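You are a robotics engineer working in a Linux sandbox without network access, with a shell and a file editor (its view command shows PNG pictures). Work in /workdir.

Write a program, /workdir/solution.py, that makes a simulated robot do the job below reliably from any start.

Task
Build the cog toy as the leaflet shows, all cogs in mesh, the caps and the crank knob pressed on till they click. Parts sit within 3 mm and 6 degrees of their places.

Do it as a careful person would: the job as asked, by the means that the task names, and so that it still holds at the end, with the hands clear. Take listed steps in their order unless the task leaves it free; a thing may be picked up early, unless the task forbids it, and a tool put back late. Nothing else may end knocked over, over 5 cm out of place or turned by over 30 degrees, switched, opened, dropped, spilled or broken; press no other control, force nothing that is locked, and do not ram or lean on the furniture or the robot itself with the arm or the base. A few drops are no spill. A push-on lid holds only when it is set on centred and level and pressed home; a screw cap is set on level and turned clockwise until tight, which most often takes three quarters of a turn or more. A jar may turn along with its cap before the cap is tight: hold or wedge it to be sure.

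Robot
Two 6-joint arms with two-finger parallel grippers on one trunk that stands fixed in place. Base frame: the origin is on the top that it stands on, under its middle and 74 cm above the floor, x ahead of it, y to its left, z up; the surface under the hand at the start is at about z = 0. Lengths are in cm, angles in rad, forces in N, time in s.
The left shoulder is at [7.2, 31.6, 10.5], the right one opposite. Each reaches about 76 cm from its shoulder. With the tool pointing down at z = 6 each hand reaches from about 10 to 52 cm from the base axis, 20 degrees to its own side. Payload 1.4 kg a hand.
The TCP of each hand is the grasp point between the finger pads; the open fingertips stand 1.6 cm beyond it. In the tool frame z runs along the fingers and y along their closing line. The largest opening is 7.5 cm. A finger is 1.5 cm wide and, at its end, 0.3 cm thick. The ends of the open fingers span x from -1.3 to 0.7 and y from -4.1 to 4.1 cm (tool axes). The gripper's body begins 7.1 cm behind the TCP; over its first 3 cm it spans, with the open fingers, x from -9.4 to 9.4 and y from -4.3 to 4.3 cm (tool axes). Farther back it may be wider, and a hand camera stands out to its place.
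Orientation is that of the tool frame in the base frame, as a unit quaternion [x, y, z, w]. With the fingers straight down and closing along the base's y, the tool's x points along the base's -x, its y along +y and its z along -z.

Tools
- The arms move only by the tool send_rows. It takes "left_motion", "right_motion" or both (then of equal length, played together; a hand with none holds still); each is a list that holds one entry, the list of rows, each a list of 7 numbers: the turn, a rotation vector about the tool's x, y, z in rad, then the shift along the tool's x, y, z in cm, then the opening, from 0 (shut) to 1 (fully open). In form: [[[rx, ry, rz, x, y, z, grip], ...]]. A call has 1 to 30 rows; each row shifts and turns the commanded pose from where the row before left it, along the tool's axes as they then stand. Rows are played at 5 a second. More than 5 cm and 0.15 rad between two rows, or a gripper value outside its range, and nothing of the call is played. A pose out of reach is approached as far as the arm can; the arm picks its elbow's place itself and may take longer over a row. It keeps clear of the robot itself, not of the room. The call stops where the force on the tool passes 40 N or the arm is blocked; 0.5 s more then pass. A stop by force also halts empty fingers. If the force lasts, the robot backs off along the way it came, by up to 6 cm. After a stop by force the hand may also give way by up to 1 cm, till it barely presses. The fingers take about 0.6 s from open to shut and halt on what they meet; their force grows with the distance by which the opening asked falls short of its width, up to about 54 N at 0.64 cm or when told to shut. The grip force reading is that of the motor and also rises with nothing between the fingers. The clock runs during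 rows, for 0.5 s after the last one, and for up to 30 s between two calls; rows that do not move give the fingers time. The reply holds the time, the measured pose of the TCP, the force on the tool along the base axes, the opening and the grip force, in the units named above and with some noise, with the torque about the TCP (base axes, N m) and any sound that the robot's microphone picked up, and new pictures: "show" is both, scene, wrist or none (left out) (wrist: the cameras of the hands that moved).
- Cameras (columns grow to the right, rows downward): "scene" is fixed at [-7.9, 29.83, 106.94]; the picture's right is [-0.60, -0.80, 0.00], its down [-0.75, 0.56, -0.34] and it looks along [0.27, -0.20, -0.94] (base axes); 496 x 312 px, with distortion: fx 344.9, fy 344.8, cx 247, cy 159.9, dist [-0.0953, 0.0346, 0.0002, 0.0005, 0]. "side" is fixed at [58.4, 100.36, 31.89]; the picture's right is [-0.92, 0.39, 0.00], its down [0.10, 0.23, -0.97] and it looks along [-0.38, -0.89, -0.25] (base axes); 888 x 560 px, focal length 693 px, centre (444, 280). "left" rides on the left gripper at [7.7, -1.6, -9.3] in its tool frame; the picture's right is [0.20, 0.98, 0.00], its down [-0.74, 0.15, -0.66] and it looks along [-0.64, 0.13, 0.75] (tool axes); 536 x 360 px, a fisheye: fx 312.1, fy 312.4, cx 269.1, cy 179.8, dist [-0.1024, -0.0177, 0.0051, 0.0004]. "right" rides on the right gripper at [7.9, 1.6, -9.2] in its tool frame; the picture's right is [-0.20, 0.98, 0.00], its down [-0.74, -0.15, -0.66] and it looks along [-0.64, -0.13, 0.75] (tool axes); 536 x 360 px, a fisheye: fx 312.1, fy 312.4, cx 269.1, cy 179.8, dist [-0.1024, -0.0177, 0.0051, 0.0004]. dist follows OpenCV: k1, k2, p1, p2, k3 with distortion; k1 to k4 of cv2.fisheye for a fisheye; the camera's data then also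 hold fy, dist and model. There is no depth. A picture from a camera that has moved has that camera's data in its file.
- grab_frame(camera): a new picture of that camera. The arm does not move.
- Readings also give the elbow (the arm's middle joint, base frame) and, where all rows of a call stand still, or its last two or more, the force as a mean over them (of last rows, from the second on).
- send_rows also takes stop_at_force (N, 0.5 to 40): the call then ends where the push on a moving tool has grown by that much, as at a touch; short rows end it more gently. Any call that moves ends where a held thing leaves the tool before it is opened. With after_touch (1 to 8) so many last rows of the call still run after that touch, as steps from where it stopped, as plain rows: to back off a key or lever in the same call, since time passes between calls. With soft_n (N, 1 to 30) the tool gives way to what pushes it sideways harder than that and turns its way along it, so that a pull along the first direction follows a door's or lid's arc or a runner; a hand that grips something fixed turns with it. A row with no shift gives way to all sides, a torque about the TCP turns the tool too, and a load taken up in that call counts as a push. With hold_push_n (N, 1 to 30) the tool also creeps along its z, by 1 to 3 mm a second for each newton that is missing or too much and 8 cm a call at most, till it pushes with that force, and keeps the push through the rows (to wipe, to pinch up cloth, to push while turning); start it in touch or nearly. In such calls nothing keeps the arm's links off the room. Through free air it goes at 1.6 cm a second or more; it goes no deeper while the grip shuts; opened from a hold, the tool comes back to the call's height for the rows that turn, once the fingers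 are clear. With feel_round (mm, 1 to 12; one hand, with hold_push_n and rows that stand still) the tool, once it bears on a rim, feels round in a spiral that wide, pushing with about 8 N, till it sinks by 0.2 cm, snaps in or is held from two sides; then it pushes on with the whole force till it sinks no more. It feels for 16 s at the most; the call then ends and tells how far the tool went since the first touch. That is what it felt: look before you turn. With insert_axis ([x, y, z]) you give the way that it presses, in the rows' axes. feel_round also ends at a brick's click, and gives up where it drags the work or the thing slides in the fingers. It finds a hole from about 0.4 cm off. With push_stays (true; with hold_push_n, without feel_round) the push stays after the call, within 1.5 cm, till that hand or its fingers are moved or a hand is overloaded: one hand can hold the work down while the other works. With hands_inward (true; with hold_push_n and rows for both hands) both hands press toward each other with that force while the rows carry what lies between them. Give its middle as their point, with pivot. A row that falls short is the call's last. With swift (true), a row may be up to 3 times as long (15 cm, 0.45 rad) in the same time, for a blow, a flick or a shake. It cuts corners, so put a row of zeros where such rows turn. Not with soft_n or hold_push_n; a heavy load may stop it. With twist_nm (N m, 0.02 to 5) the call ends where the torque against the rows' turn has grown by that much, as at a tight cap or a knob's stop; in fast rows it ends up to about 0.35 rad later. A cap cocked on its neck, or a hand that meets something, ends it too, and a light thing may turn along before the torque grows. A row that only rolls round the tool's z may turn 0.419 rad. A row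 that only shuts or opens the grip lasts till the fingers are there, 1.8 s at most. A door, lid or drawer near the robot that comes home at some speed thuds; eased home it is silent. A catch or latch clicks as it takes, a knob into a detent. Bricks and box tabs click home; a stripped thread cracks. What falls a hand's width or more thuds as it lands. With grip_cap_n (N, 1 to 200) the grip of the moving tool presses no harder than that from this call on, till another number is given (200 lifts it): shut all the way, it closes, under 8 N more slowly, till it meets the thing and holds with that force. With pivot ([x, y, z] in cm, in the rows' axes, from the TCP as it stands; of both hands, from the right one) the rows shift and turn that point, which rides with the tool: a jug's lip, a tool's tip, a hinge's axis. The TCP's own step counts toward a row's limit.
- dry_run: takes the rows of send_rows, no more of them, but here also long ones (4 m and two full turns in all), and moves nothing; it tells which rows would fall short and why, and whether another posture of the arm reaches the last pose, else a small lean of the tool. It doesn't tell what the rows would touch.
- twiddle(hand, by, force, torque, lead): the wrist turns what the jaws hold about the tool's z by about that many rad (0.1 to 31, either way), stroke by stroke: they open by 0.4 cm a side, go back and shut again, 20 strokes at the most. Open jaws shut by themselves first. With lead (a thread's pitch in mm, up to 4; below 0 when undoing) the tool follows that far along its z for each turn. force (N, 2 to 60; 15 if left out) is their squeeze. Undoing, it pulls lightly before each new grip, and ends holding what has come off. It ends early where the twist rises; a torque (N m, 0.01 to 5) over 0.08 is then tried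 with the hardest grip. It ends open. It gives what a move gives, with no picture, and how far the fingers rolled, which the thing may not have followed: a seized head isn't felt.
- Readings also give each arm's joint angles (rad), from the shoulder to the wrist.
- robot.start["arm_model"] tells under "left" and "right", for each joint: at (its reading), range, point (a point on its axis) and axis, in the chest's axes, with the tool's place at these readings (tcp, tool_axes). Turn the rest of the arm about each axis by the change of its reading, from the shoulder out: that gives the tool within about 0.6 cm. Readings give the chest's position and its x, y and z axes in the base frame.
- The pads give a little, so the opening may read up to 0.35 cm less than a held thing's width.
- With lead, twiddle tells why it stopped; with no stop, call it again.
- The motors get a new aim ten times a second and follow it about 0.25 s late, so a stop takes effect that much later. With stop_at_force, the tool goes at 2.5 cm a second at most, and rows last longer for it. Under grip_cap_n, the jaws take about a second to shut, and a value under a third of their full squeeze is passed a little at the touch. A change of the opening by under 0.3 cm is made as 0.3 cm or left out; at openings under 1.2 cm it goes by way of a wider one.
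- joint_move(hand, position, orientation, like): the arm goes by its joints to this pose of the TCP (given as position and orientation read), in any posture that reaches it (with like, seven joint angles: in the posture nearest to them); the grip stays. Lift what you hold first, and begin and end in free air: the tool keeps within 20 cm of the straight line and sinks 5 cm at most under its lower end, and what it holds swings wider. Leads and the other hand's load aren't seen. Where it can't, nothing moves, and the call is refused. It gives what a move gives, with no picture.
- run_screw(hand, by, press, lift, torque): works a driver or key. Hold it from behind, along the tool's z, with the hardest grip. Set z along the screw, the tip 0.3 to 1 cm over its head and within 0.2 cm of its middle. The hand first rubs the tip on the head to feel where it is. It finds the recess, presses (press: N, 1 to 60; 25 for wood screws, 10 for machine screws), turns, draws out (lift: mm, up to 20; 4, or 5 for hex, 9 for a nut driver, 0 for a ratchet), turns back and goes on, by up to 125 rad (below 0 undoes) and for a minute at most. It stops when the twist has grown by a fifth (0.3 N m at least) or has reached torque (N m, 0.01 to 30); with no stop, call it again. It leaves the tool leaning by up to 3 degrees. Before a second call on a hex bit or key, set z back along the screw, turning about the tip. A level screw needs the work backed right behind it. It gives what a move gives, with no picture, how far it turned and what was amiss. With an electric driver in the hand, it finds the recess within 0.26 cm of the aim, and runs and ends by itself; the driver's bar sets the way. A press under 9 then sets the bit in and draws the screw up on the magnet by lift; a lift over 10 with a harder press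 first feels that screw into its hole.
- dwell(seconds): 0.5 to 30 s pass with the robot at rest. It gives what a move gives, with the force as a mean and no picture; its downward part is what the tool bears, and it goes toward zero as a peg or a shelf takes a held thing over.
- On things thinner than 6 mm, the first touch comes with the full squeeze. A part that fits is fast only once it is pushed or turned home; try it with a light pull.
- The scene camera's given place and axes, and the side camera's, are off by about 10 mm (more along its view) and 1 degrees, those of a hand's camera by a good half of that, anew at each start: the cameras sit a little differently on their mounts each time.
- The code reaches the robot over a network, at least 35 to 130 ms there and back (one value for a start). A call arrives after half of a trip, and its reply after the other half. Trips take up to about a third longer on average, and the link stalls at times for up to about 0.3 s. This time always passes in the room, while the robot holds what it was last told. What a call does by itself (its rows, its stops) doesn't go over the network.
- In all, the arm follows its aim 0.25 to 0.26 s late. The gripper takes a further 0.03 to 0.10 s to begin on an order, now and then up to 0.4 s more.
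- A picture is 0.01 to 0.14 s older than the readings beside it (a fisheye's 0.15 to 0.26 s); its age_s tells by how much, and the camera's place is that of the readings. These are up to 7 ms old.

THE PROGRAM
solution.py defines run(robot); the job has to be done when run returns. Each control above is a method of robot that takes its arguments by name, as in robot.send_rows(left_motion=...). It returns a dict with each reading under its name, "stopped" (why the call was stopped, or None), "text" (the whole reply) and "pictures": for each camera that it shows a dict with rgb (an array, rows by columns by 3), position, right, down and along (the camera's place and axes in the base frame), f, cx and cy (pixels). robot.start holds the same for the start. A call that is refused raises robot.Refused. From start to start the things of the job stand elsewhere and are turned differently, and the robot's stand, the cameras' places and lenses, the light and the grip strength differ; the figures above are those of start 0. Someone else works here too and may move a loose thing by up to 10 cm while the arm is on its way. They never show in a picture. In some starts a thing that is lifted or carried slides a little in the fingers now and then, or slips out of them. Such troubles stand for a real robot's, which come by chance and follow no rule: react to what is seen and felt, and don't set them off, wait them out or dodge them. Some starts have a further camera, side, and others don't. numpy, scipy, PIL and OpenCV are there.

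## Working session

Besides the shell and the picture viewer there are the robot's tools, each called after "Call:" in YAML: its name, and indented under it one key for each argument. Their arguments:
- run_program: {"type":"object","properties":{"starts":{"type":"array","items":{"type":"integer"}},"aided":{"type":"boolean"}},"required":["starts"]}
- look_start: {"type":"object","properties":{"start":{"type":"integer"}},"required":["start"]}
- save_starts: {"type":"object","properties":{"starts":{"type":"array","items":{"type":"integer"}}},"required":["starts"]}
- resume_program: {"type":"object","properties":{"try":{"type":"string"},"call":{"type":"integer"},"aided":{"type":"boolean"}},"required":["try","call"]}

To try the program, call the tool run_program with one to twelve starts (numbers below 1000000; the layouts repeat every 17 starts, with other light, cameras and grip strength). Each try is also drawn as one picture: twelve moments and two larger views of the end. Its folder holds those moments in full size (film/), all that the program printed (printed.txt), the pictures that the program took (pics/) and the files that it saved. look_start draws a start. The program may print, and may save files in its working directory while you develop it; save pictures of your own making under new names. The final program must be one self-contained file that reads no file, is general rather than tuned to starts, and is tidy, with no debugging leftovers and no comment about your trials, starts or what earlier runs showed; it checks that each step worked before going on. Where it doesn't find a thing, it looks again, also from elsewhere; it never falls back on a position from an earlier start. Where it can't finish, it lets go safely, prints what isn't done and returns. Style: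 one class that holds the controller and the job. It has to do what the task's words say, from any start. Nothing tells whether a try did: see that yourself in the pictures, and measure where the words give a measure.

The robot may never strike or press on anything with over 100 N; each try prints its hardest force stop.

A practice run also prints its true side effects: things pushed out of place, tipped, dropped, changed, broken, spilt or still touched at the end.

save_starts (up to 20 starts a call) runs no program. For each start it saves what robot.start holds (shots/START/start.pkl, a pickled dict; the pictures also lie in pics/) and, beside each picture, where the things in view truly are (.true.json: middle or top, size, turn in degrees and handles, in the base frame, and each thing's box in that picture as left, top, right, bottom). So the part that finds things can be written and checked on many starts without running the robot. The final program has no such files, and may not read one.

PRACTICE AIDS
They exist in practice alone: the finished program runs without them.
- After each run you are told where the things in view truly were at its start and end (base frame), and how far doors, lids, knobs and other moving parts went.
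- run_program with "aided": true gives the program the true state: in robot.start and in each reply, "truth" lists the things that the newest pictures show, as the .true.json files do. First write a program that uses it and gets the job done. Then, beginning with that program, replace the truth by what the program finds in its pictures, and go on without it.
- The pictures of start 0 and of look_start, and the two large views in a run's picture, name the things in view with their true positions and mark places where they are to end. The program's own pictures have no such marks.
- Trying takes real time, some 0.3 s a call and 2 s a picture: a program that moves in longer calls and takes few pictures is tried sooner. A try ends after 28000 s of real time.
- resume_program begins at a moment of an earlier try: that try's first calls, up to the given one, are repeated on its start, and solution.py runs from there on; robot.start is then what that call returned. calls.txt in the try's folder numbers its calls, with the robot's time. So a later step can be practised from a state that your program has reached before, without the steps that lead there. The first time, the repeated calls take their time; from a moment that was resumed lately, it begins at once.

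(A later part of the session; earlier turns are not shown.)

```bash
cd /workdir/src; wc -l *.py; cat build.sh; cat a_base.py
```

```text
  604 a_base.py
  353 b_ctrl.py
  397 c_1look.py
  441 c_2job.py
   45 m_dry.py
    4 m_main.py
   44 z_dev.py
 1888 total
#!/bin/bash
# usage: build.sh main-file
cd /workdir/src; cat a_base.py b_ctrl.py $(ls c_*.py 2>/dev/null) z_dev.py $1 > ../solution.py; python -c "compile(open('/workdir/solution.py').read(),'s','exec')"
"""Builds the cog toy of the leaflet with two arms and their hand cameras.

The hand cameras survey the table; the same pictures calibrate the arms. Each part is then
measured from close by, picked, measured again in the fingers together with the board, put on
its axle and checked. Lengths are in cm, angles in rad, poses are 4 x 4 matrices.
"""
from types import SimpleNamespace as Record

import cv2
import numpy as np
from numpy.linalg import inv, norm
from scipy.spatial.transform import Rotation

DEG = np.pi / 180

# The arm: the offset before each joint, the joint axes, and the TCP beyond the last joint.
LINKS = np.array([(0, 0, 10.51), (2, 0, 0), (0, 0, 26.4), (-6, 0, 24.5), (0, 0, 7.35), (0, 0, 0)])
AXES = np.eye(3)[[2, 1, 1, 1, 0, 2]]
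TCP = np.array([4.4, 0, 16.7])
FULL_OPENING = 7.5
# Which of the seven readings are these joints, and what they read at zero.
JOINTS, JOINT_ZERO = [0, 1, 3, 4, 5, 6], np.array([0, 0, 0, 0, np.pi / 2, 0])
# What the readings do not tell, as a mean and a spread: joint offsets, the camera's mount,
# sag per N m of gravity, and backlash.
ERROR_MEAN = np.array([[0] * 6, [0] * 6, [0, .06, .07, .35, 2, 0], [-.15, 0, 0, 0, 0, -.04]]) * DEG
ERROR_SPREAD = np.array([[1.5, 1.5, 1.5, 3, 3, 3], [30, 30, 30, .7, .7, .7],
                         [.01, .1, .15, .4, .8, .8], [.1, .05, .03, .05, .1, .1]]) * DEG
STAND_SPREAD = np.array([1, 1, 1, .015, .015, .015])
# A finger's corners in the tool frame, level by level, with y counted from its pad.
FINGER = np.array([[(.7, 0, 1.6), (.7, .3, 1.6), (-.6, .3, 1.6), (-.6, 0, 1.6)],
                   [(.7, 0, -1.3), (.7, .75, -1.3), (-3.5, .9, -1.3), (-3.5, 0, -1.3)],
                   [(.8, 0, -4.8), (.8, 2.4, -4.8), (-5.8, 2.3, -3.1), (-5.8, 0, -3.1)],
                   [(.8, 0, -6.8), (.8, 2.5, -6.8), (-9.8, 2.5, -3.5), (-9.8, 0, -3.5)]])
# Roughly what the robot keeps apart: balls on the hand, in the tool frame, and on its body,
# in the frame of the base, of the first joint or of the second. Each has its radius last.
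HAND_BALLS = np.array([(-1.3, 0, -1.8, 3.3), (-2.7, 0, -7.3, 6.1), (-6.7, 0, -9.3, 5.3),
                       (7.6, 0, -9.5, 2.4), (1.8, 0, -17.3, 6.8), (-7.6, 0, -19.9, 6.2)])
BODY_BALLS = [np.array([(-1.3, 0, 2.6, 5.7), (-13.8, 0, 1.4, 10.7), (-1.4, 0, 13.6, 1.8),
                        (-9.9, 0, 30.9, 5)]),
              np.array([(.4, 0, -8.3, 5.1), (4.6, 0, -1.4, 2.6)]),
              np.array([(.8, 0, 4.9, 3.4), (0, 0, 14.8, 2.9)])]

PAD = np.array([.08, 0, 1.15])
TILTS = np.array([-25, -12, 0, 10, 20, 30, 37, 44]) * DEG
TRANSIT = 12.5
HOVER = 3.5
RELAY = 2.
PATIENCE = 400.
UP = np.array([0, 0, 1.])
# The map of heights: its cell, its corner and its rows and columns.
CELL, MAP_CORNER, MAP_SIZE = .25, np.array([-20, -90]), (720, 440)

# The toy. Axles: place on the board and height of the top.
BOARD = Record(length=29.6, width=16., corner=1.5, height=1.98)
AXLES = np.array([(-8.832, .802, 7.5), (-3.305, -1.777, 6.5), (.628, 2.897, 6.),
                  (5.213, -.32, 6.), (9.965, 2.649, 6.)])
AXLE_RADIUS = .49
BORE = .535
HUB_RADIUS = 1.26
DISC = 1.18
PINION = Record(teeth=8, foot=1.5)
PIN = Record(offset=2.75, radius=.37, height=.95)
TOOTH = ((-.552, .325), (0, .281), (.388, .133))
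# Width is where the fingers hold a part, and tips how high above its foot they end.
KINDS = {
    'short spacer': Record(colour='white', radius=1., height=.9, teeth=0, width=2., tips=.12),
    'tall spacer': Record(colour='black', radius=1., height=2.4, teeth=0, width=2., tips=1.),
    'cap': Record(colour='orange', radius=1.04, height=1.5, teeth=0, width=2.08, tips=.4),
    'knob': Record(colour='wood', radius=.9, height=4., teeth=0, width=1.8, tips=2.4),
    'red cog': Record(colour='red', radius=4.4, height=2.2, teeth=16, width=2.52, tips=1.36),
    'yellow cog': Record(colour='yellow', radius=3.9, height=2.7, teeth=14, width=4.78, tips=1.5),
    'green cog': Record(colour='green', radius=2.9, height=2.2, teeth=10, width=2.52, tips=1.36),
    'blue cog': Record(colour='blue', radius=3.4, height=2.2, teeth=12, width=2.52, tips=1.36),
    'purple cog': Record(colour='purple', radius=2.9, height=2.2, teeth=10, width=2.52, tips=1.36),
}
PRESSED = ('cap', 'knob')
# The leaflet's steps: the part, its axle and the height at which it ends.
SEAT = BOARD.height + .9
STEPS = [Record(kind=kind, axle=axle, height=height) for kind, axle, height in (
    [('short spacer', axle, BOARD.height) for axle in (1, 2, 3, 4)]
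    + [('tall spacer', 0, BOARD.height), ('green cog', 2, SEAT), ('yellow cog', 1, SEAT),
       ('blue cog', 3, SEAT), ('purple cog', 4, SEAT), ('red cog', 0, BOARD.height + 2.4)]
    + [('cap', axle, AXLES[axle, 2] - .85) for axle in range(5)]
    + [('knob', 0, BOARD.height + 2.4 + DISC)])]
# The cog that each one meshes with when it is put on, and that one's teeth at its level.
MATES = {'yellow cog': ('green cog', 10), 'blue cog': ('green cog', 10),
         'purple cog': ('blue cog', 12), 'red cog': ('yellow cog', PINION.teeth)}
LEAFLET = Record(width=42., lean=27 * DEG, wall=18.)

# Hand poses that between them show the whole table: bearing, reach, height, tilt and roll.
SURVEY = [(-70, 20, 14, 0, -50), (-30, 20, 14, 10, -50), (-10, 20, 14, 20, -50),
          (20, 20, 14, 20, -50), (30, 24, 14, 20, -50), (50, 24, 14, 0, -80), (40, 20, 14, 0, 50),
          (40, 20, 14, 0, 80), (30, 24, 14, 0, 50), (-10, 20, 14, 20, 50), (-40, 20, 14, 0, 80)]

# Colours as log red/green, log blue/green and log brightness, each relative to the table.
PALETTE = [('table', 0, 0, 0), ('table', 0, .04, -.45), ('white', .11, .12, .3),
           ('white', .17, .13, -.15), ('black', .08, .08, -1.15), ('black', .17, .18, -.65),
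           ('wood', .31, -.15, .15),
           ('wood', .41, -.24, -.45), ('wood', .17, -.1, .3), ('orange', .67, -.52, -.1),
           ('orange', .8, -.65, -.6), ('orange', .55, -.34, 0),
           ('red', .9, .07, -.45), ('red', 1.2, 0, -1.1), ('yellow', .34, -.7, 0),
           ('yellow', .45, -1.2, -.6), ('green', -.33, -.3, -.35), ('green', -.55, -.55, -.9),
           ('blue', -.27, .6, -.5), ('purple', .47, .72, -.7)]
COLOURS = ['hidden'] + sorted({entry[0] for entry in PALETTE})


# ---------------------------------------------------------------- poses and the arm's geometry

def pose(shift=(0, 0, 0), turn=(0, 0, 0)):
    """Poses from shifts and rotation vectors, singly or stacked."""
    shift, turn = np.broadcast_arrays(np.array(shift, float), np.array(turn, float))
    out = np.zeros(shift.shape[:-1] + (4, 4))
    matrices = Rotation.from_rotvec(turn.reshape(-1, 3).copy()).as_matrix()
    out[..., :3, :3] = matrices.reshape(shift.shape + (3,))
    out[..., :3, 3] = shift
    out[..., 3, 3] = 1
    return out


def about(axis, angle):
    """A turn about the axis 'x', 'y' or 'z'."""
    return pose(turn=np.multiply.outer(angle, np.eye(3)['xyz'.index(axis)]))


def raised(frame, height):
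    return pose(np.multiply.outer(height, (0, 0, 1))) @ frame


def gap(to, origin):
    """The shift and the turn, along the base axes, that lead from one pose to another."""
    turn = to[..., :3, :3] @ np.swapaxes(origin[..., :3, :3], -1, -2)
    vector = Rotation.from_matrix(turn.reshape(-1, 3, 3)).as_rotvec().reshape(turn.shape[:-1])
    return np.concatenate([to[..., :3, 3] - origin[..., :3, 3], vector], -1)


def moved(frame, step):
    """The pose after such a shift and turn."""
    out = pose(turn=step[..., 3:]) @ frame
    out[..., :3, 3] = frame[..., :3, 3] + step[..., :3]
    return out


def apply(frame, points):
    return points @ np.swapaxes(frame[..., :3, :3], -1, -2) + frame[..., None, :3, 3]


def unit(vectors):
    return vectors / (norm(vectors, axis=-1, keepdims=True) + 1e-12)


def wrap(angle, period=2 * np.pi):
    return (angle + period / 2) % period - period / 2


def heading(frame):
    """The turn about the vertical of a thing that stands or lies, told by its y axis."""
    return np.arctan2(-frame[..., 0, 1], frame[..., 1, 1])


def slant(tool):
    """How far a z axis is from pointing straight down."""
    return np.arccos((-tool[..., 2, 2]).clip(-1, 1))


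def joint_frames(foot, angles):
    """The frames of the six joints and, last, that of the TCP."""
    links = pose(LINKS, AXES * angles[..., None])
    frames = [pose(foot)]
    for joint in range(6):
        frames.append(frames[-1] @ links[..., joint, :, :])
    return frames[1:] + [frames[-1] @ pose(TCP)]


def forward(foot, angles):
    return joint_frames(foot, angles)[-1]


def inverse(foot, tool):
    """The joint angles for tool poses; not a number where the arm is too short."""
    wrist = tool[..., :3, 3] - tool[..., :3, :3] @ TCP - foot
    swing = np.arctan2(wrist[..., 1], wrist[..., 0])
    rest = about('z', -swing) @ tool
    pitch = np.arctan2(rest[..., 0, 2], rest[..., 2, 2]) % (2 * np.pi)
    out = norm(wrist[..., :2], axis=-1) - LINKS[1, 0] - LINKS[4, 2] * np.sin(pitch)
    up = wrist[..., 2] - LINKS[0, 2] - LINKS[4, 2] * np.cos(pitch)
    upper, fore = LINKS[2, 2], norm(LINKS[3])
    cosine = (out ** 2 + up ** 2 - upper ** 2 - fore ** 2) / (2 * upper * fore)
    bend = np.arccos(np.where(np.abs(cosine) < .97, cosine, np.nan))
    shoulder = np.arctan2(out, up) - np.arctan2(fore * np.sin(bend), upper + fore * np.cos(bend))
    elbow = bend - np.arctan2(LINKS[3, 0], LINKS[3, 2])
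    return np.stack([swing, shoulder, elbow, pitch - shoulder - elbow,
                     -np.arcsin(rest[..., 1, 2].clip(-1, 1)),
                     np.arctan2(rest[..., 1, 0], rest[..., 1, 1])], -1)


def gravity_torques(angles):
    """What the arm's own weight puts on each joint, in N m."""
    frames = joint_frames((0, 0, 0), angles)
    at = [frame[..., :3, 3] for frame in frames]
    masses = [(1, 1.3, (at[1] + at[2]) / 2), (2, 1., (at[2] + at[3]) / 2), (3, .6, at[4]),
              (5, .9, apply(frames[6], np.array([[-3., 0, -9]]))[..., 0, :])]
    return np.stack([sum((np.cross(centre - at[joint], (0, 0, -.0981 * mass))
                          * (frames[joint][..., :3, :3] @ AXES[joint])).sum(-1)
                         for last, mass, centre in masses if last >= joint)
                     for joint in range(6)], -1)


def body_room(foot, angles):
    """About how much nearer the robot would let the hand come to its body."""
    frames = joint_frames(foot, angles)
    hand = apply(frames[-1], HAND_BALLS[:, :3])[..., None, :]
    return np.min([(norm(hand - apply(frame, balls[:, :3])[..., None, :, :], axis=-1)
                    - HAND_BALLS[:, 3:] - balls[:, 3]).min((-1, -2))
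                   for frame, balls in zip([np.eye(4), *frames], BODY_BALLS)], 0)


def finger_corners(opening):
    """Both fingers' corners, as (finger, level, corner, xyz)."""
    one = FINGER + (0, opening / 2, 0)
    return np.array([one, one * (1, -1, 1)])


def hand_points(opening):
    """Points on the hand in the tool frame, each with the room to be kept below it."""
    corners = finger_corners(opening)
    flank = np.linspace(corners[:, :, 1], corners[:, :, 2], 4, axis=2)
    corners = np.concatenate([corners[:, :, [0, 3]], flank], 2)
    edges = np.linspace(corners[:, :-1], corners[:, 1:], 4, endpoint=False).reshape(-1, 3)
    block = [(x, y, z) for x, z, half in ((9.4, -8, 3), (6.5, -7.6, 3), (9.4, -10.5, 3), (-9.4, -9, 4))
             for y in (-half, 0, half)]
    points = np.vstack([edges, corners[:, -1].reshape(-1, 3), block])
    return np.c_[points, (.2 * (1.6 - points[:, 2])).clip(0, .6)]


def wrist_points(frames):
    """Points on the wrist's motor, which stands out behind the roll axis, and on its sides."""
    return apply(frames[3], np.array([(-8.5, y, z) for y in (-3, 3) for z in (3.5, 11)]
                                     + [(-4, 0, 0), (0, -4.5, 7), (0, 4.5, 7)], float))


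# ---------------------------------------------------------------- models of the things

def circle(radius, sides=32):
    angle = np.arange(sides) * 2 * np.pi / sides
    return radius * np.c_[np.cos(angle), np.sin(angle)] / np.cos(np.pi / sides) ** .5


def toothed(teeth):
    flank = np.array([(teeth / 4 + out, -half) for out, half in TOOTH])
    flank[0, 0] = np.sqrt(flank[0, 0] ** 2 - flank[0, 1] ** 2)
    tooth = np.vstack([flank, flank[::-1] * (1, -1)])
    return np.vstack([tooth @ turn[:2, :2].T
                      for turn in about('z', np.arange(teeth) * 2 * np.pi / teeth)])


def board_outline():
    inner = np.array([BOARD.length, BOARD.width]) / 2 - BOARD.corner
    arcs = []
    for quarter, signs in enumerate(((1, 1), (-1, 1), (-1, -1), (1, -1))):
        angle = (quarter + np.linspace(0, 1, 6)) * np.pi / 2
        arcs.append(inner * signs + BOARD.corner * np.c_[np.cos(angle), np.sin(angle)])
    sides = [np.linspace(arcs[i][-1], arcs[(i + 1) % 4][0], (46, 24)[i % 2])[1:-1]
             for i in range(4)]
    return np.vstack([piece for pair in zip(arcs, sides) for piece in pair])


def solid(outline, bottom, top, at=(0, 0), rounding=0., chamfer=0., levels=3, hole=0.):
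    """An upright prism. Each sample of its edges holds a point, a tangent, the normals of the
    two faces that meet there, and whether it is sharp enough to show inside the silhouette."""
    profile = [(0, bottom)]
    if rounding:
        profile += [(rounding * (1 - np.cos(a)), top - rounding * (1 - np.sin(a)))
                    for a in np.linspace(0, np.pi / 2, 5)]
    else:
        profile += [(0, top - chamfer), (chamfer, top)] if chamfer else [(0, top)]
    following = np.roll(outline, -1, 0)
    along = np.c_[unit(following - outline), np.zeros(len(outline))]
    out, up = np.cross(along, (0, 0, 1)), np.array([0, 0, 1.]) + 0 * along
    middles = np.c_[(outline + following) / 2 + at, np.zeros(len(outline))]
    corners = np.c_[outline + at, np.zeros(len(outline))]
    slopes = unit(np.diff(profile, axis=0))
    faces = [-up] + [rise * out + inset * up for inset, rise in slopes] + [up]
    samples = [(middles - inset * out + z * up, along, faces[i], faces[i + 1],
                up * (i == 0 or not rounding)) for i, (inset, z) in enumerate(profile)]
    samples += [(corners + z * up, up, out, np.roll(out, 1, 0), 0 * up)
                for z in np.linspace(bottom, profile[1][1], 2 * levels + 1)[1::2]]
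    rim = np.vstack([corners, middles])[:, :2] - at
    return Record(edges=np.hstack(samples).transpose(1, 0, 2), at=np.array(at, float), hole=hole,
                  bottom=bottom, top=top - .4 * (rounding + chamfer),
                  bearings=np.arctan2(rim[:, 1], rim[:, 0]), radii=norm(rim, axis=1))


def mouth(radius, height):
    """The edge of a hole, which shows wherever no solid hides it."""
    ring = np.c_[circle(radius, 20), np.full(20, height)]
    return Record(edges=np.stack([ring, unit(np.cross(ring, UP)), 0 * ring, 0 * ring, UP + 0 * ring], 1),
                  radii=None)


def model(kind):
    """A part's solids, with the origin in the middle of the face that goes down."""
    spec = KINDS[kind]
    chamfer = .11 * ('spacer' in kind)
    mouths = [mouth(BORE, chamfer), mouth(BORE, spec.height - chamfer)]
    if kind == 'cap':
        return [solid(circle(spec.radius), 0, spec.height, rounding=.34), mouths[0]]
    if kind == 'knob':
        return [solid(circle(spec.radius), 0, spec.height, rounding=.3, levels=8),
                mouth(PIN.radius, 0)]
    if not spec.teeth:
        return [solid(circle(spec.radius), 0, spec.height, hole=BORE)] + mouths
    upper = [solid(circle(HUB_RADIUS), DISC, spec.height, levels=2)]
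    if kind == 'yellow cog':
        upper = [solid(toothed(PINION.teeth), PINION.foot, spec.height, levels=1)]
    if kind == 'red cog':
        upper += [solid(circle(PIN.radius, 12), DISC, DISC + PIN.height, (PIN.offset, 0), chamfer=.1)]
    return [solid(toothed(spec.teeth), 0, DISC, levels=1)] + upper + mouths


def board_model():
    return [solid(board_outline(), 0, BOARD.height, levels=1)] + [
        solid(circle(AXLE_RADIUS, 16), BOARD.height, top, (x, y), chamfer=.15, levels=7)
        for x, y, top in AXLES]


def solids(shape):
    return [body for body in shape if body.radii is not None]


def placed(shape, seat):
    """A model's solids as they stand at an upright pose."""
    return [Record(edges=body.edges @ seat[:3, :3].T + np.outer((1, 0, 0, 0, 0), seat[:3, 3]),
                   at=seat[:2, :2] @ body.at + seat[:2, 3], bearings=body.bearings + heading(seat),
                   radii=body.radii, hole=body.hole, bottom=body.bottom + seat[2, 3],
                   top=body.top + seat[2, 3])
            for body in solids(shape)]


def drum(body, margin=0.):
    """Points on the two rims of the cylinder round a solid."""
    rim = circle(body.radii.max() + margin, 16) + body.at
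    return np.array([(x, y, z) for x, y in rim for z in (body.bottom, body.top)])


def flipped(kind):
    return raised(about('x', np.pi), KINDS[kind].height)


def twins(kind):
    """The turns of a part after which it looks the same, or nearly."""
    spec = KINDS[kind]
    if spec.teeth:
        return about('z', np.arange(spec.teeth) * 2 * np.pi / spec.teeth)
    return np.array([np.eye(4), flipped(kind)])


def nearest_twin(kind, frame, like):
    frames, column = frame @ twins(kind), 0 if KINDS[kind].teeth else 2
    return frames[(frames[:, :3, column] @ like[:3, column]).argmax()]


def middle_of(kind, frame):
    return frame[..., :3, 3] + frame[..., :3, 2] * KINDS[kind].height / 2


def posture(frame):
    return 'upright' if frame[2, 2] > .6 else 'inverted' if frame[2, 2] < -.6 else 'lying'


def resting(kind, spot, yaw, lean):
    """The pose of a part that touches a spot, its axis leaning so far from the vertical."""
    spec = KINDS[kind]
    middle = spec.height / 2 * np.abs(np.cos(lean)) + spec.radius * np.abs(np.sin(lean))
    return (raised(pose(spot), middle) @ about('z', yaw) @ about('y', lean)
            @ pose((0, 0, -spec.height / 2)))


def loose(shift, turn, lift=0., lean=0.):
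    """The covariance of a thing that may have slid and turned on what it stands on."""
    return np.diag(np.square([shift, shift, lift, lean, lean, turn]))


def first_hit(shape, eye, rays):
    """How far rays from the eye go before they meet one of the solids."""
    nearest = np.full(len(rays), np.inf)
    rise = np.where(np.abs(rays[:, 2]) < 1e-9, 1e-9, rays[:, 2])
    flat = (rays[:, :2] ** 2).sum(1) + 1e-12
    for body in solids(shape):
        start = eye[:2] - body.at
        middle = -(rays[:, :2] @ start) / flat
        half = np.sqrt(np.maximum(middle ** 2 - (start @ start - body.radii.max() ** 2) / flat, 0))
        ends = np.sort([(body.bottom - eye[2]) / rise, (body.top - eye[2]) / rise], 0)
        enter = np.maximum(np.maximum(ends[0], middle - half), 0)
        leave = np.minimum(ends[1], middle + half)
        which = np.flatnonzero(leave > enter)
        run = enter[which, None] + (leave - enter)[which, None] * np.linspace(.02, .98, 12)
        x, y = (start[i] + run * rays[which, i, None] for i in (0, 1))
        rim = np.interp(np.arctan2(y, x), body.bearings, body.radii, period=2 * np.pi)
        inside = (np.hypot(x, y) + .02 < rim) & (np.hypot(x, y) > 1.06 * body.hole)
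        nearest[which] = np.minimum(nearest[which], np.where(inside, run, np.inf).min(1))
    return nearest


def in_sight(points, eye, things):
    """Which points none of these things, given as (shape, pose), hides from the eye."""
    rays = points - eye
    hits = [first_hit(shape, apply(inv(at), eye[None])[0], unit(rays) @ at[:3, :3])
            for shape, at in things]
    return np.min(hits, 0) > norm(rays, axis=1) - .25


def visible_edges(shape, frame, eye, others=()):
    """The edge samples that an eye sees: points, tangents and outward directions in the thing's
    frame, and which of them lie on a silhouette."""
    points, tangents, one, two, sharp = np.vstack([b.edges for b in shape]).transpose(1, 0, 2)
    toward = apply(inv(frame), eye[None]) - points
    fronts = [(toward * normal).sum(1) >= 0 for normal in (one, two)]
    outline = fronts[0] != fronts[1]
    keep = np.flatnonzero(outline | (fronts[0] & (sharp[:, 2] > 0)))
    keep = keep[in_sight(apply(frame, points[keep]), eye, [(shape, frame), *others])]
    return points[keep], tangents[keep], (one + two)[keep], outline[keep]


# ---------------------------------------------------------------- pictures

def stretch(lens, angle):
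    """The radius at which the fisheye shows a ray at this angle from its axis."""
    return angle * np.polyval([*lens['dist'][::-1], 1], angle ** 2)


def project(lens, points):
    """The pixels of points given in the camera's frame."""
    radius = np.hypot(points[..., 0], points[..., 1]) + 1e-9
    angle = np.arctan2(radius, points[..., 2])
    scale = np.where(angle < 1.25, stretch(lens, angle), 9) / radius
    return points[..., :2] * scale[..., None] * (lens['f'], lens['fy']) + (lens['cx'], lens['cy'])


def unproject(lens, pixels):
    """The unit rays of pixels, in the camera's frame."""
    flat = (np.asarray(pixels, float) - (lens['cx'], lens['cy'])) / (lens['f'], lens['fy'])
    table = np.linspace(0, 1.25, 500)
    angle = np.interp(norm(flat, axis=-1), stretch(lens, table), table)[..., None]
    return np.concatenate([np.sin(angle) * unit(flat), np.cos(angle)], -1)


def pixels_of(view, points):
    return project(view.lens, apply(inv(view.camera), points))


def lookup(image, pixels):
    """The image's values at these pixels; zero outside it."""
    column, row = np.moveaxis(np.rint(pixels).astype(int), -1, 0)
    inside = (column >= 0) & (column < image.shape[1]) & (row >= 0) & (row < image.shape[0])
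    return (image[row * inside, column * inside].T * inside.T).T


def shows(view, *colours):
    return np.isin(view.labels, [COLOURS.index(colour) for colour in colours])


def tones(rgb):
    logs = np.log(cv2.GaussianBlur(rgb, (0, 0), .8) + 4)
    return np.dstack([logs[..., 0] - logs[..., 1], logs[..., 2] - logs[..., 1], logs.mean(2)])


def table_chroma(views):
    """The commonest chroma of the ground right before the robot."""
    spots = np.dstack([*np.mgrid[8:45, -30:31], np.zeros((37, 61))])
    seen = np.vstack([lookup(tones(view.rgb), pixels_of(view, spots)).reshape(-1, 3) for view in views])
    seen = seen[seen[:, 2] > 4.3, :2]
    chroma = np.median(seen, 0)
    for width in (.16, .1, .07):
        chroma = np.median(seen[norm(seen - chroma, axis=1) < width], 0)
    return chroma


def classify(rgb, usable, chroma):
    """Each pixel's colour name as an index, given about the table's chroma."""
    tone = tones(rgb)
    coarse, fit = tone[::4, ::4], usable[::4, ::4] & (tone[::4, ::4, 2] > 4)
    for width in (.06, .07):
        table = fit & (norm(coarse[..., :2] - chroma, axis=2) < width)
        if table.sum() > 150:
            chroma = np.median(coarse[table][:, :2], 0)
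    weight = table.astype(np.float32)
    overall = np.median(coarse[table if table.sum() > 150 else fit][:, 2])
    local = ((cv2.GaussianBlur(coarse[..., 2] * weight, (0, 0), 6) + .01 * overall)
             / (cv2.GaussianBlur(weight, (0, 0), 6) + .01))
    tone[..., :2] -= chroma
    tone[..., 2] -= cv2.resize(local, rgb.shape[1::-1])
    scale = np.float32([1, 1, .16])
    marks = np.float32([entry[1:] for entry in PALETTE])
    nearest = (tone @ (2 * marks * scale).T - marks ** 2 @ scale).argmax(2)
    names = np.uint8([COLOURS.index(entry[0]) for entry in PALETTE])
    return names[nearest] * usable


def find_edges(image, pixels, normals, width):
    """The offset and the strength of the best edge along each normal. In a one-channel image
    only a fall counts."""
    step = .5 if width < 8 else 1.
    run = np.arange(-width - 3 * step, width + 3.2 * step, step)
    spots = (pixels[:, None] + normals[:, None] * run[:, None]).astype(np.float32)
    side = np.float32(.7 * normals[:, None, ::-1] * (1, -1))
    profile = sum(cv2.remap(image, spots + k * side, None, cv2.INTER_CUBIC,
                            borderMode=cv2.BORDER_REPLICATE) for k in (-1, 0, 1)) / 3
    change = (profile[:, 3:] + profile[:, 2:-1] - profile[:, 1:-2] - profile[:, :-3]) / 2
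    strength = norm(change, axis=2) if change.ndim == 3 else np.maximum(-change, 0)
    offsets = (run[2:-3] + run[3:-2]) / 2
    before, at, after = strength[:, :-2], strength[:, 1:-1], strength[:, 2:]
    score = at * (at >= before) * (at >= after) * np.exp(-.5 * (offsets / width) ** 2)
    best = np.arange(len(score)), score.argmax(1)
    vertex = (before - after)[best] / ((before + after - 2 * at)[best] - 1e-9)
    return offsets[best[1]] + step / 2 * vertex.clip(-2, 2), at[best] * (score[best] > 0)


def view_noise(view, frame, slack=1.):
    """The covariance that a picture's own uncertain place gives the pose of a thing in it."""
    lever = np.eye(6)
    lever[:3, 3:] = np.cross(frame[:3, 3] - view.camera[:3, 3], np.eye(3))
    return lever * (slack * np.repeat((.06, .002), 3)) ** 2 @ lever.T


def fit(view, shape, frame, covariance, coarse=(), fine=(2.5, 1.5, 1.2), region=None, others=()):
    """Fits a model to a picture: with the coarse widths its silhouette to a region, then with
    the fine ones all its edges to the colours. None where too little of it is in sight."""
    prior, guess = np.eye(7) / .3 ** 2, frame
    prior[:6, :6] = inv(covariance + 1e-10 * np.eye(6))
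    if len(coarse):
        region = cv2.GaussianBlur(region.astype(np.float32) * 60, (0, 0), 1)
    bias, edges, seen_at = 0., None, None
    for count, width in enumerate((*coarse, *fine)):
        rough = count < len(coarse)
        if edges is None or norm(gap(frame, seen_at) * (1, 1, 1, 5, 5, 5)) > .3:
            edges, seen_at = visible_edges(shape, frame, view.camera[:3, 3], others), frame
        points, tangents, outward = (vectors @ frame[:3, :3].T for vectors in edges[:3])
        around = pixels_of(view, points + frame[:3, 3] + .01 * np.eye(4)[:, None, 1:])
        pixels, slopes = around[0], (around[1:] - around[0]).transpose(1, 2, 0) / .01
        normals = unit((slopes @ tangents[..., None])[:, ::-1, 0] * (1, -1))
        pull = (normals[..., None] * slopes).sum(1)
        sign = np.where((pull * outward).sum(1) < 0, -1, 1)[:, None]
        use = lookup(view.clear, pixels) & (edges[3] | (not rough))
        if use.sum() < 12:
            return None
        normals, pull, points = (normals * sign)[use], (pull * sign)[use], points[use]
        offset, strength = find_edges(region if rough else view.rgb, pixels[use], normals, width)
        rows = np.c_[pull, np.cross(points, pull), edges[3][use]]
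        trust = np.minimum(strength / 12, 1) * min(1, 80 / use.sum()) / (1.5 if rough else .5) ** 2
        offset = offset - bias * rows[:, 6]
        state, step = np.r_[gap(frame, guess), bias], np.zeros(7)
        for scale in (width, width / 2, max(width / 4, .4)):
            weight = trust / (1 + ((offset - rows @ step) / scale) ** 2)
            normal, gradient = rows.T * weight @ rows, rows.T @ (weight * offset)
            step = np.linalg.solve(normal + prior, gradient - prior @ state)
        frame, bias = moved(frame, step[:6]), bias + step[6]
    left = offset - rows @ step
    agree = (np.abs(left) < (2 if rough else .8)) * np.minimum(strength / 6, 1)
    # What the picture alone says of the pose, as an offset from the result and its covariance.
    alone = inv(normal + np.diag(np.array([3, 3, 3, .3, .3, .3, .3]) ** -2.))
    return Record(pose=frame, support=agree.mean(), count=int(use.sum()),
                  share=use.sum() / len(use), offset=(alone @ (gradient - normal @ step))[:6],
                  covariance=alone[:6, :6], spread=inv(normal + prior)[:6, :6],
                  outline=(agree @ edges[3][use]) / max(edges[3][use].sum(), 1),
                  pixels=pixels[use], agree=agree)


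def from_above(views, height, *colours):
    """A map, in cells twice the usual size, of how often a spot showed these colours."""
    x, y = np.indices(np.array(MAP_SIZE) // 2)[::-1] * 2 * CELL + MAP_CORNER[:, None, None]
    spots = np.dstack([x, y, np.full(x.shape, height)])
    votes, looks = 0. * x, .2
    for view in views:
        pixels = pixels_of(view, spots)
        weight = lookup(view.clear, pixels) * (40 / norm(spots - view.camera[:3, 3], axis=2)) ** 2
        votes, looks = votes + weight * lookup(shows(view, *colours), pixels), looks + weight
    return votes / looks


def best_rectangle(layers, pattern, headings):
    """The score and the pose at which a pattern, one mask of x and y for each layer of such a
    map, covers most of them."""
    x, y = np.meshgrid(*[np.arange(-24, 24.1, 2 * CELL)] * 2)
    results = []
    for angle in headings:
        cos, sin = np.cos(angle), np.sin(angle)
        masks = pattern(cos * x + sin * y, cos * y - sin * x)
        score = sum(cv2.filter2D(np.float32(layer), -1, np.float32(mask / mask.sum()),
                                 borderType=cv2.BORDER_CONSTANT) for layer, mask in zip(layers, masks))
        _, top, _, where = cv2.minMaxLoc(score)
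        results.append((top, *where, angle))
    top, *cell, angle = max(results)
    return top, pose((*(MAP_CORNER + 2 * CELL * np.array(cell)), 0), angle * UP)


def stamp(ground, points, top):
    """Raises a map of heights to this top within the hull of these points."""
    hull = cv2.convexHull(np.int32((points[:, :2] - MAP_CORNER) / CELL + .5))
    patch = cv2.fillConvexPoly(np.zeros(MAP_SIZE, np.uint8), hull, 1)
    np.maximum(ground, top, out=ground, where=patch > 0)


def height_at(ground, spots):
    return lookup(ground, (spots[..., :2] - MAP_CORNER) / CELL)
```

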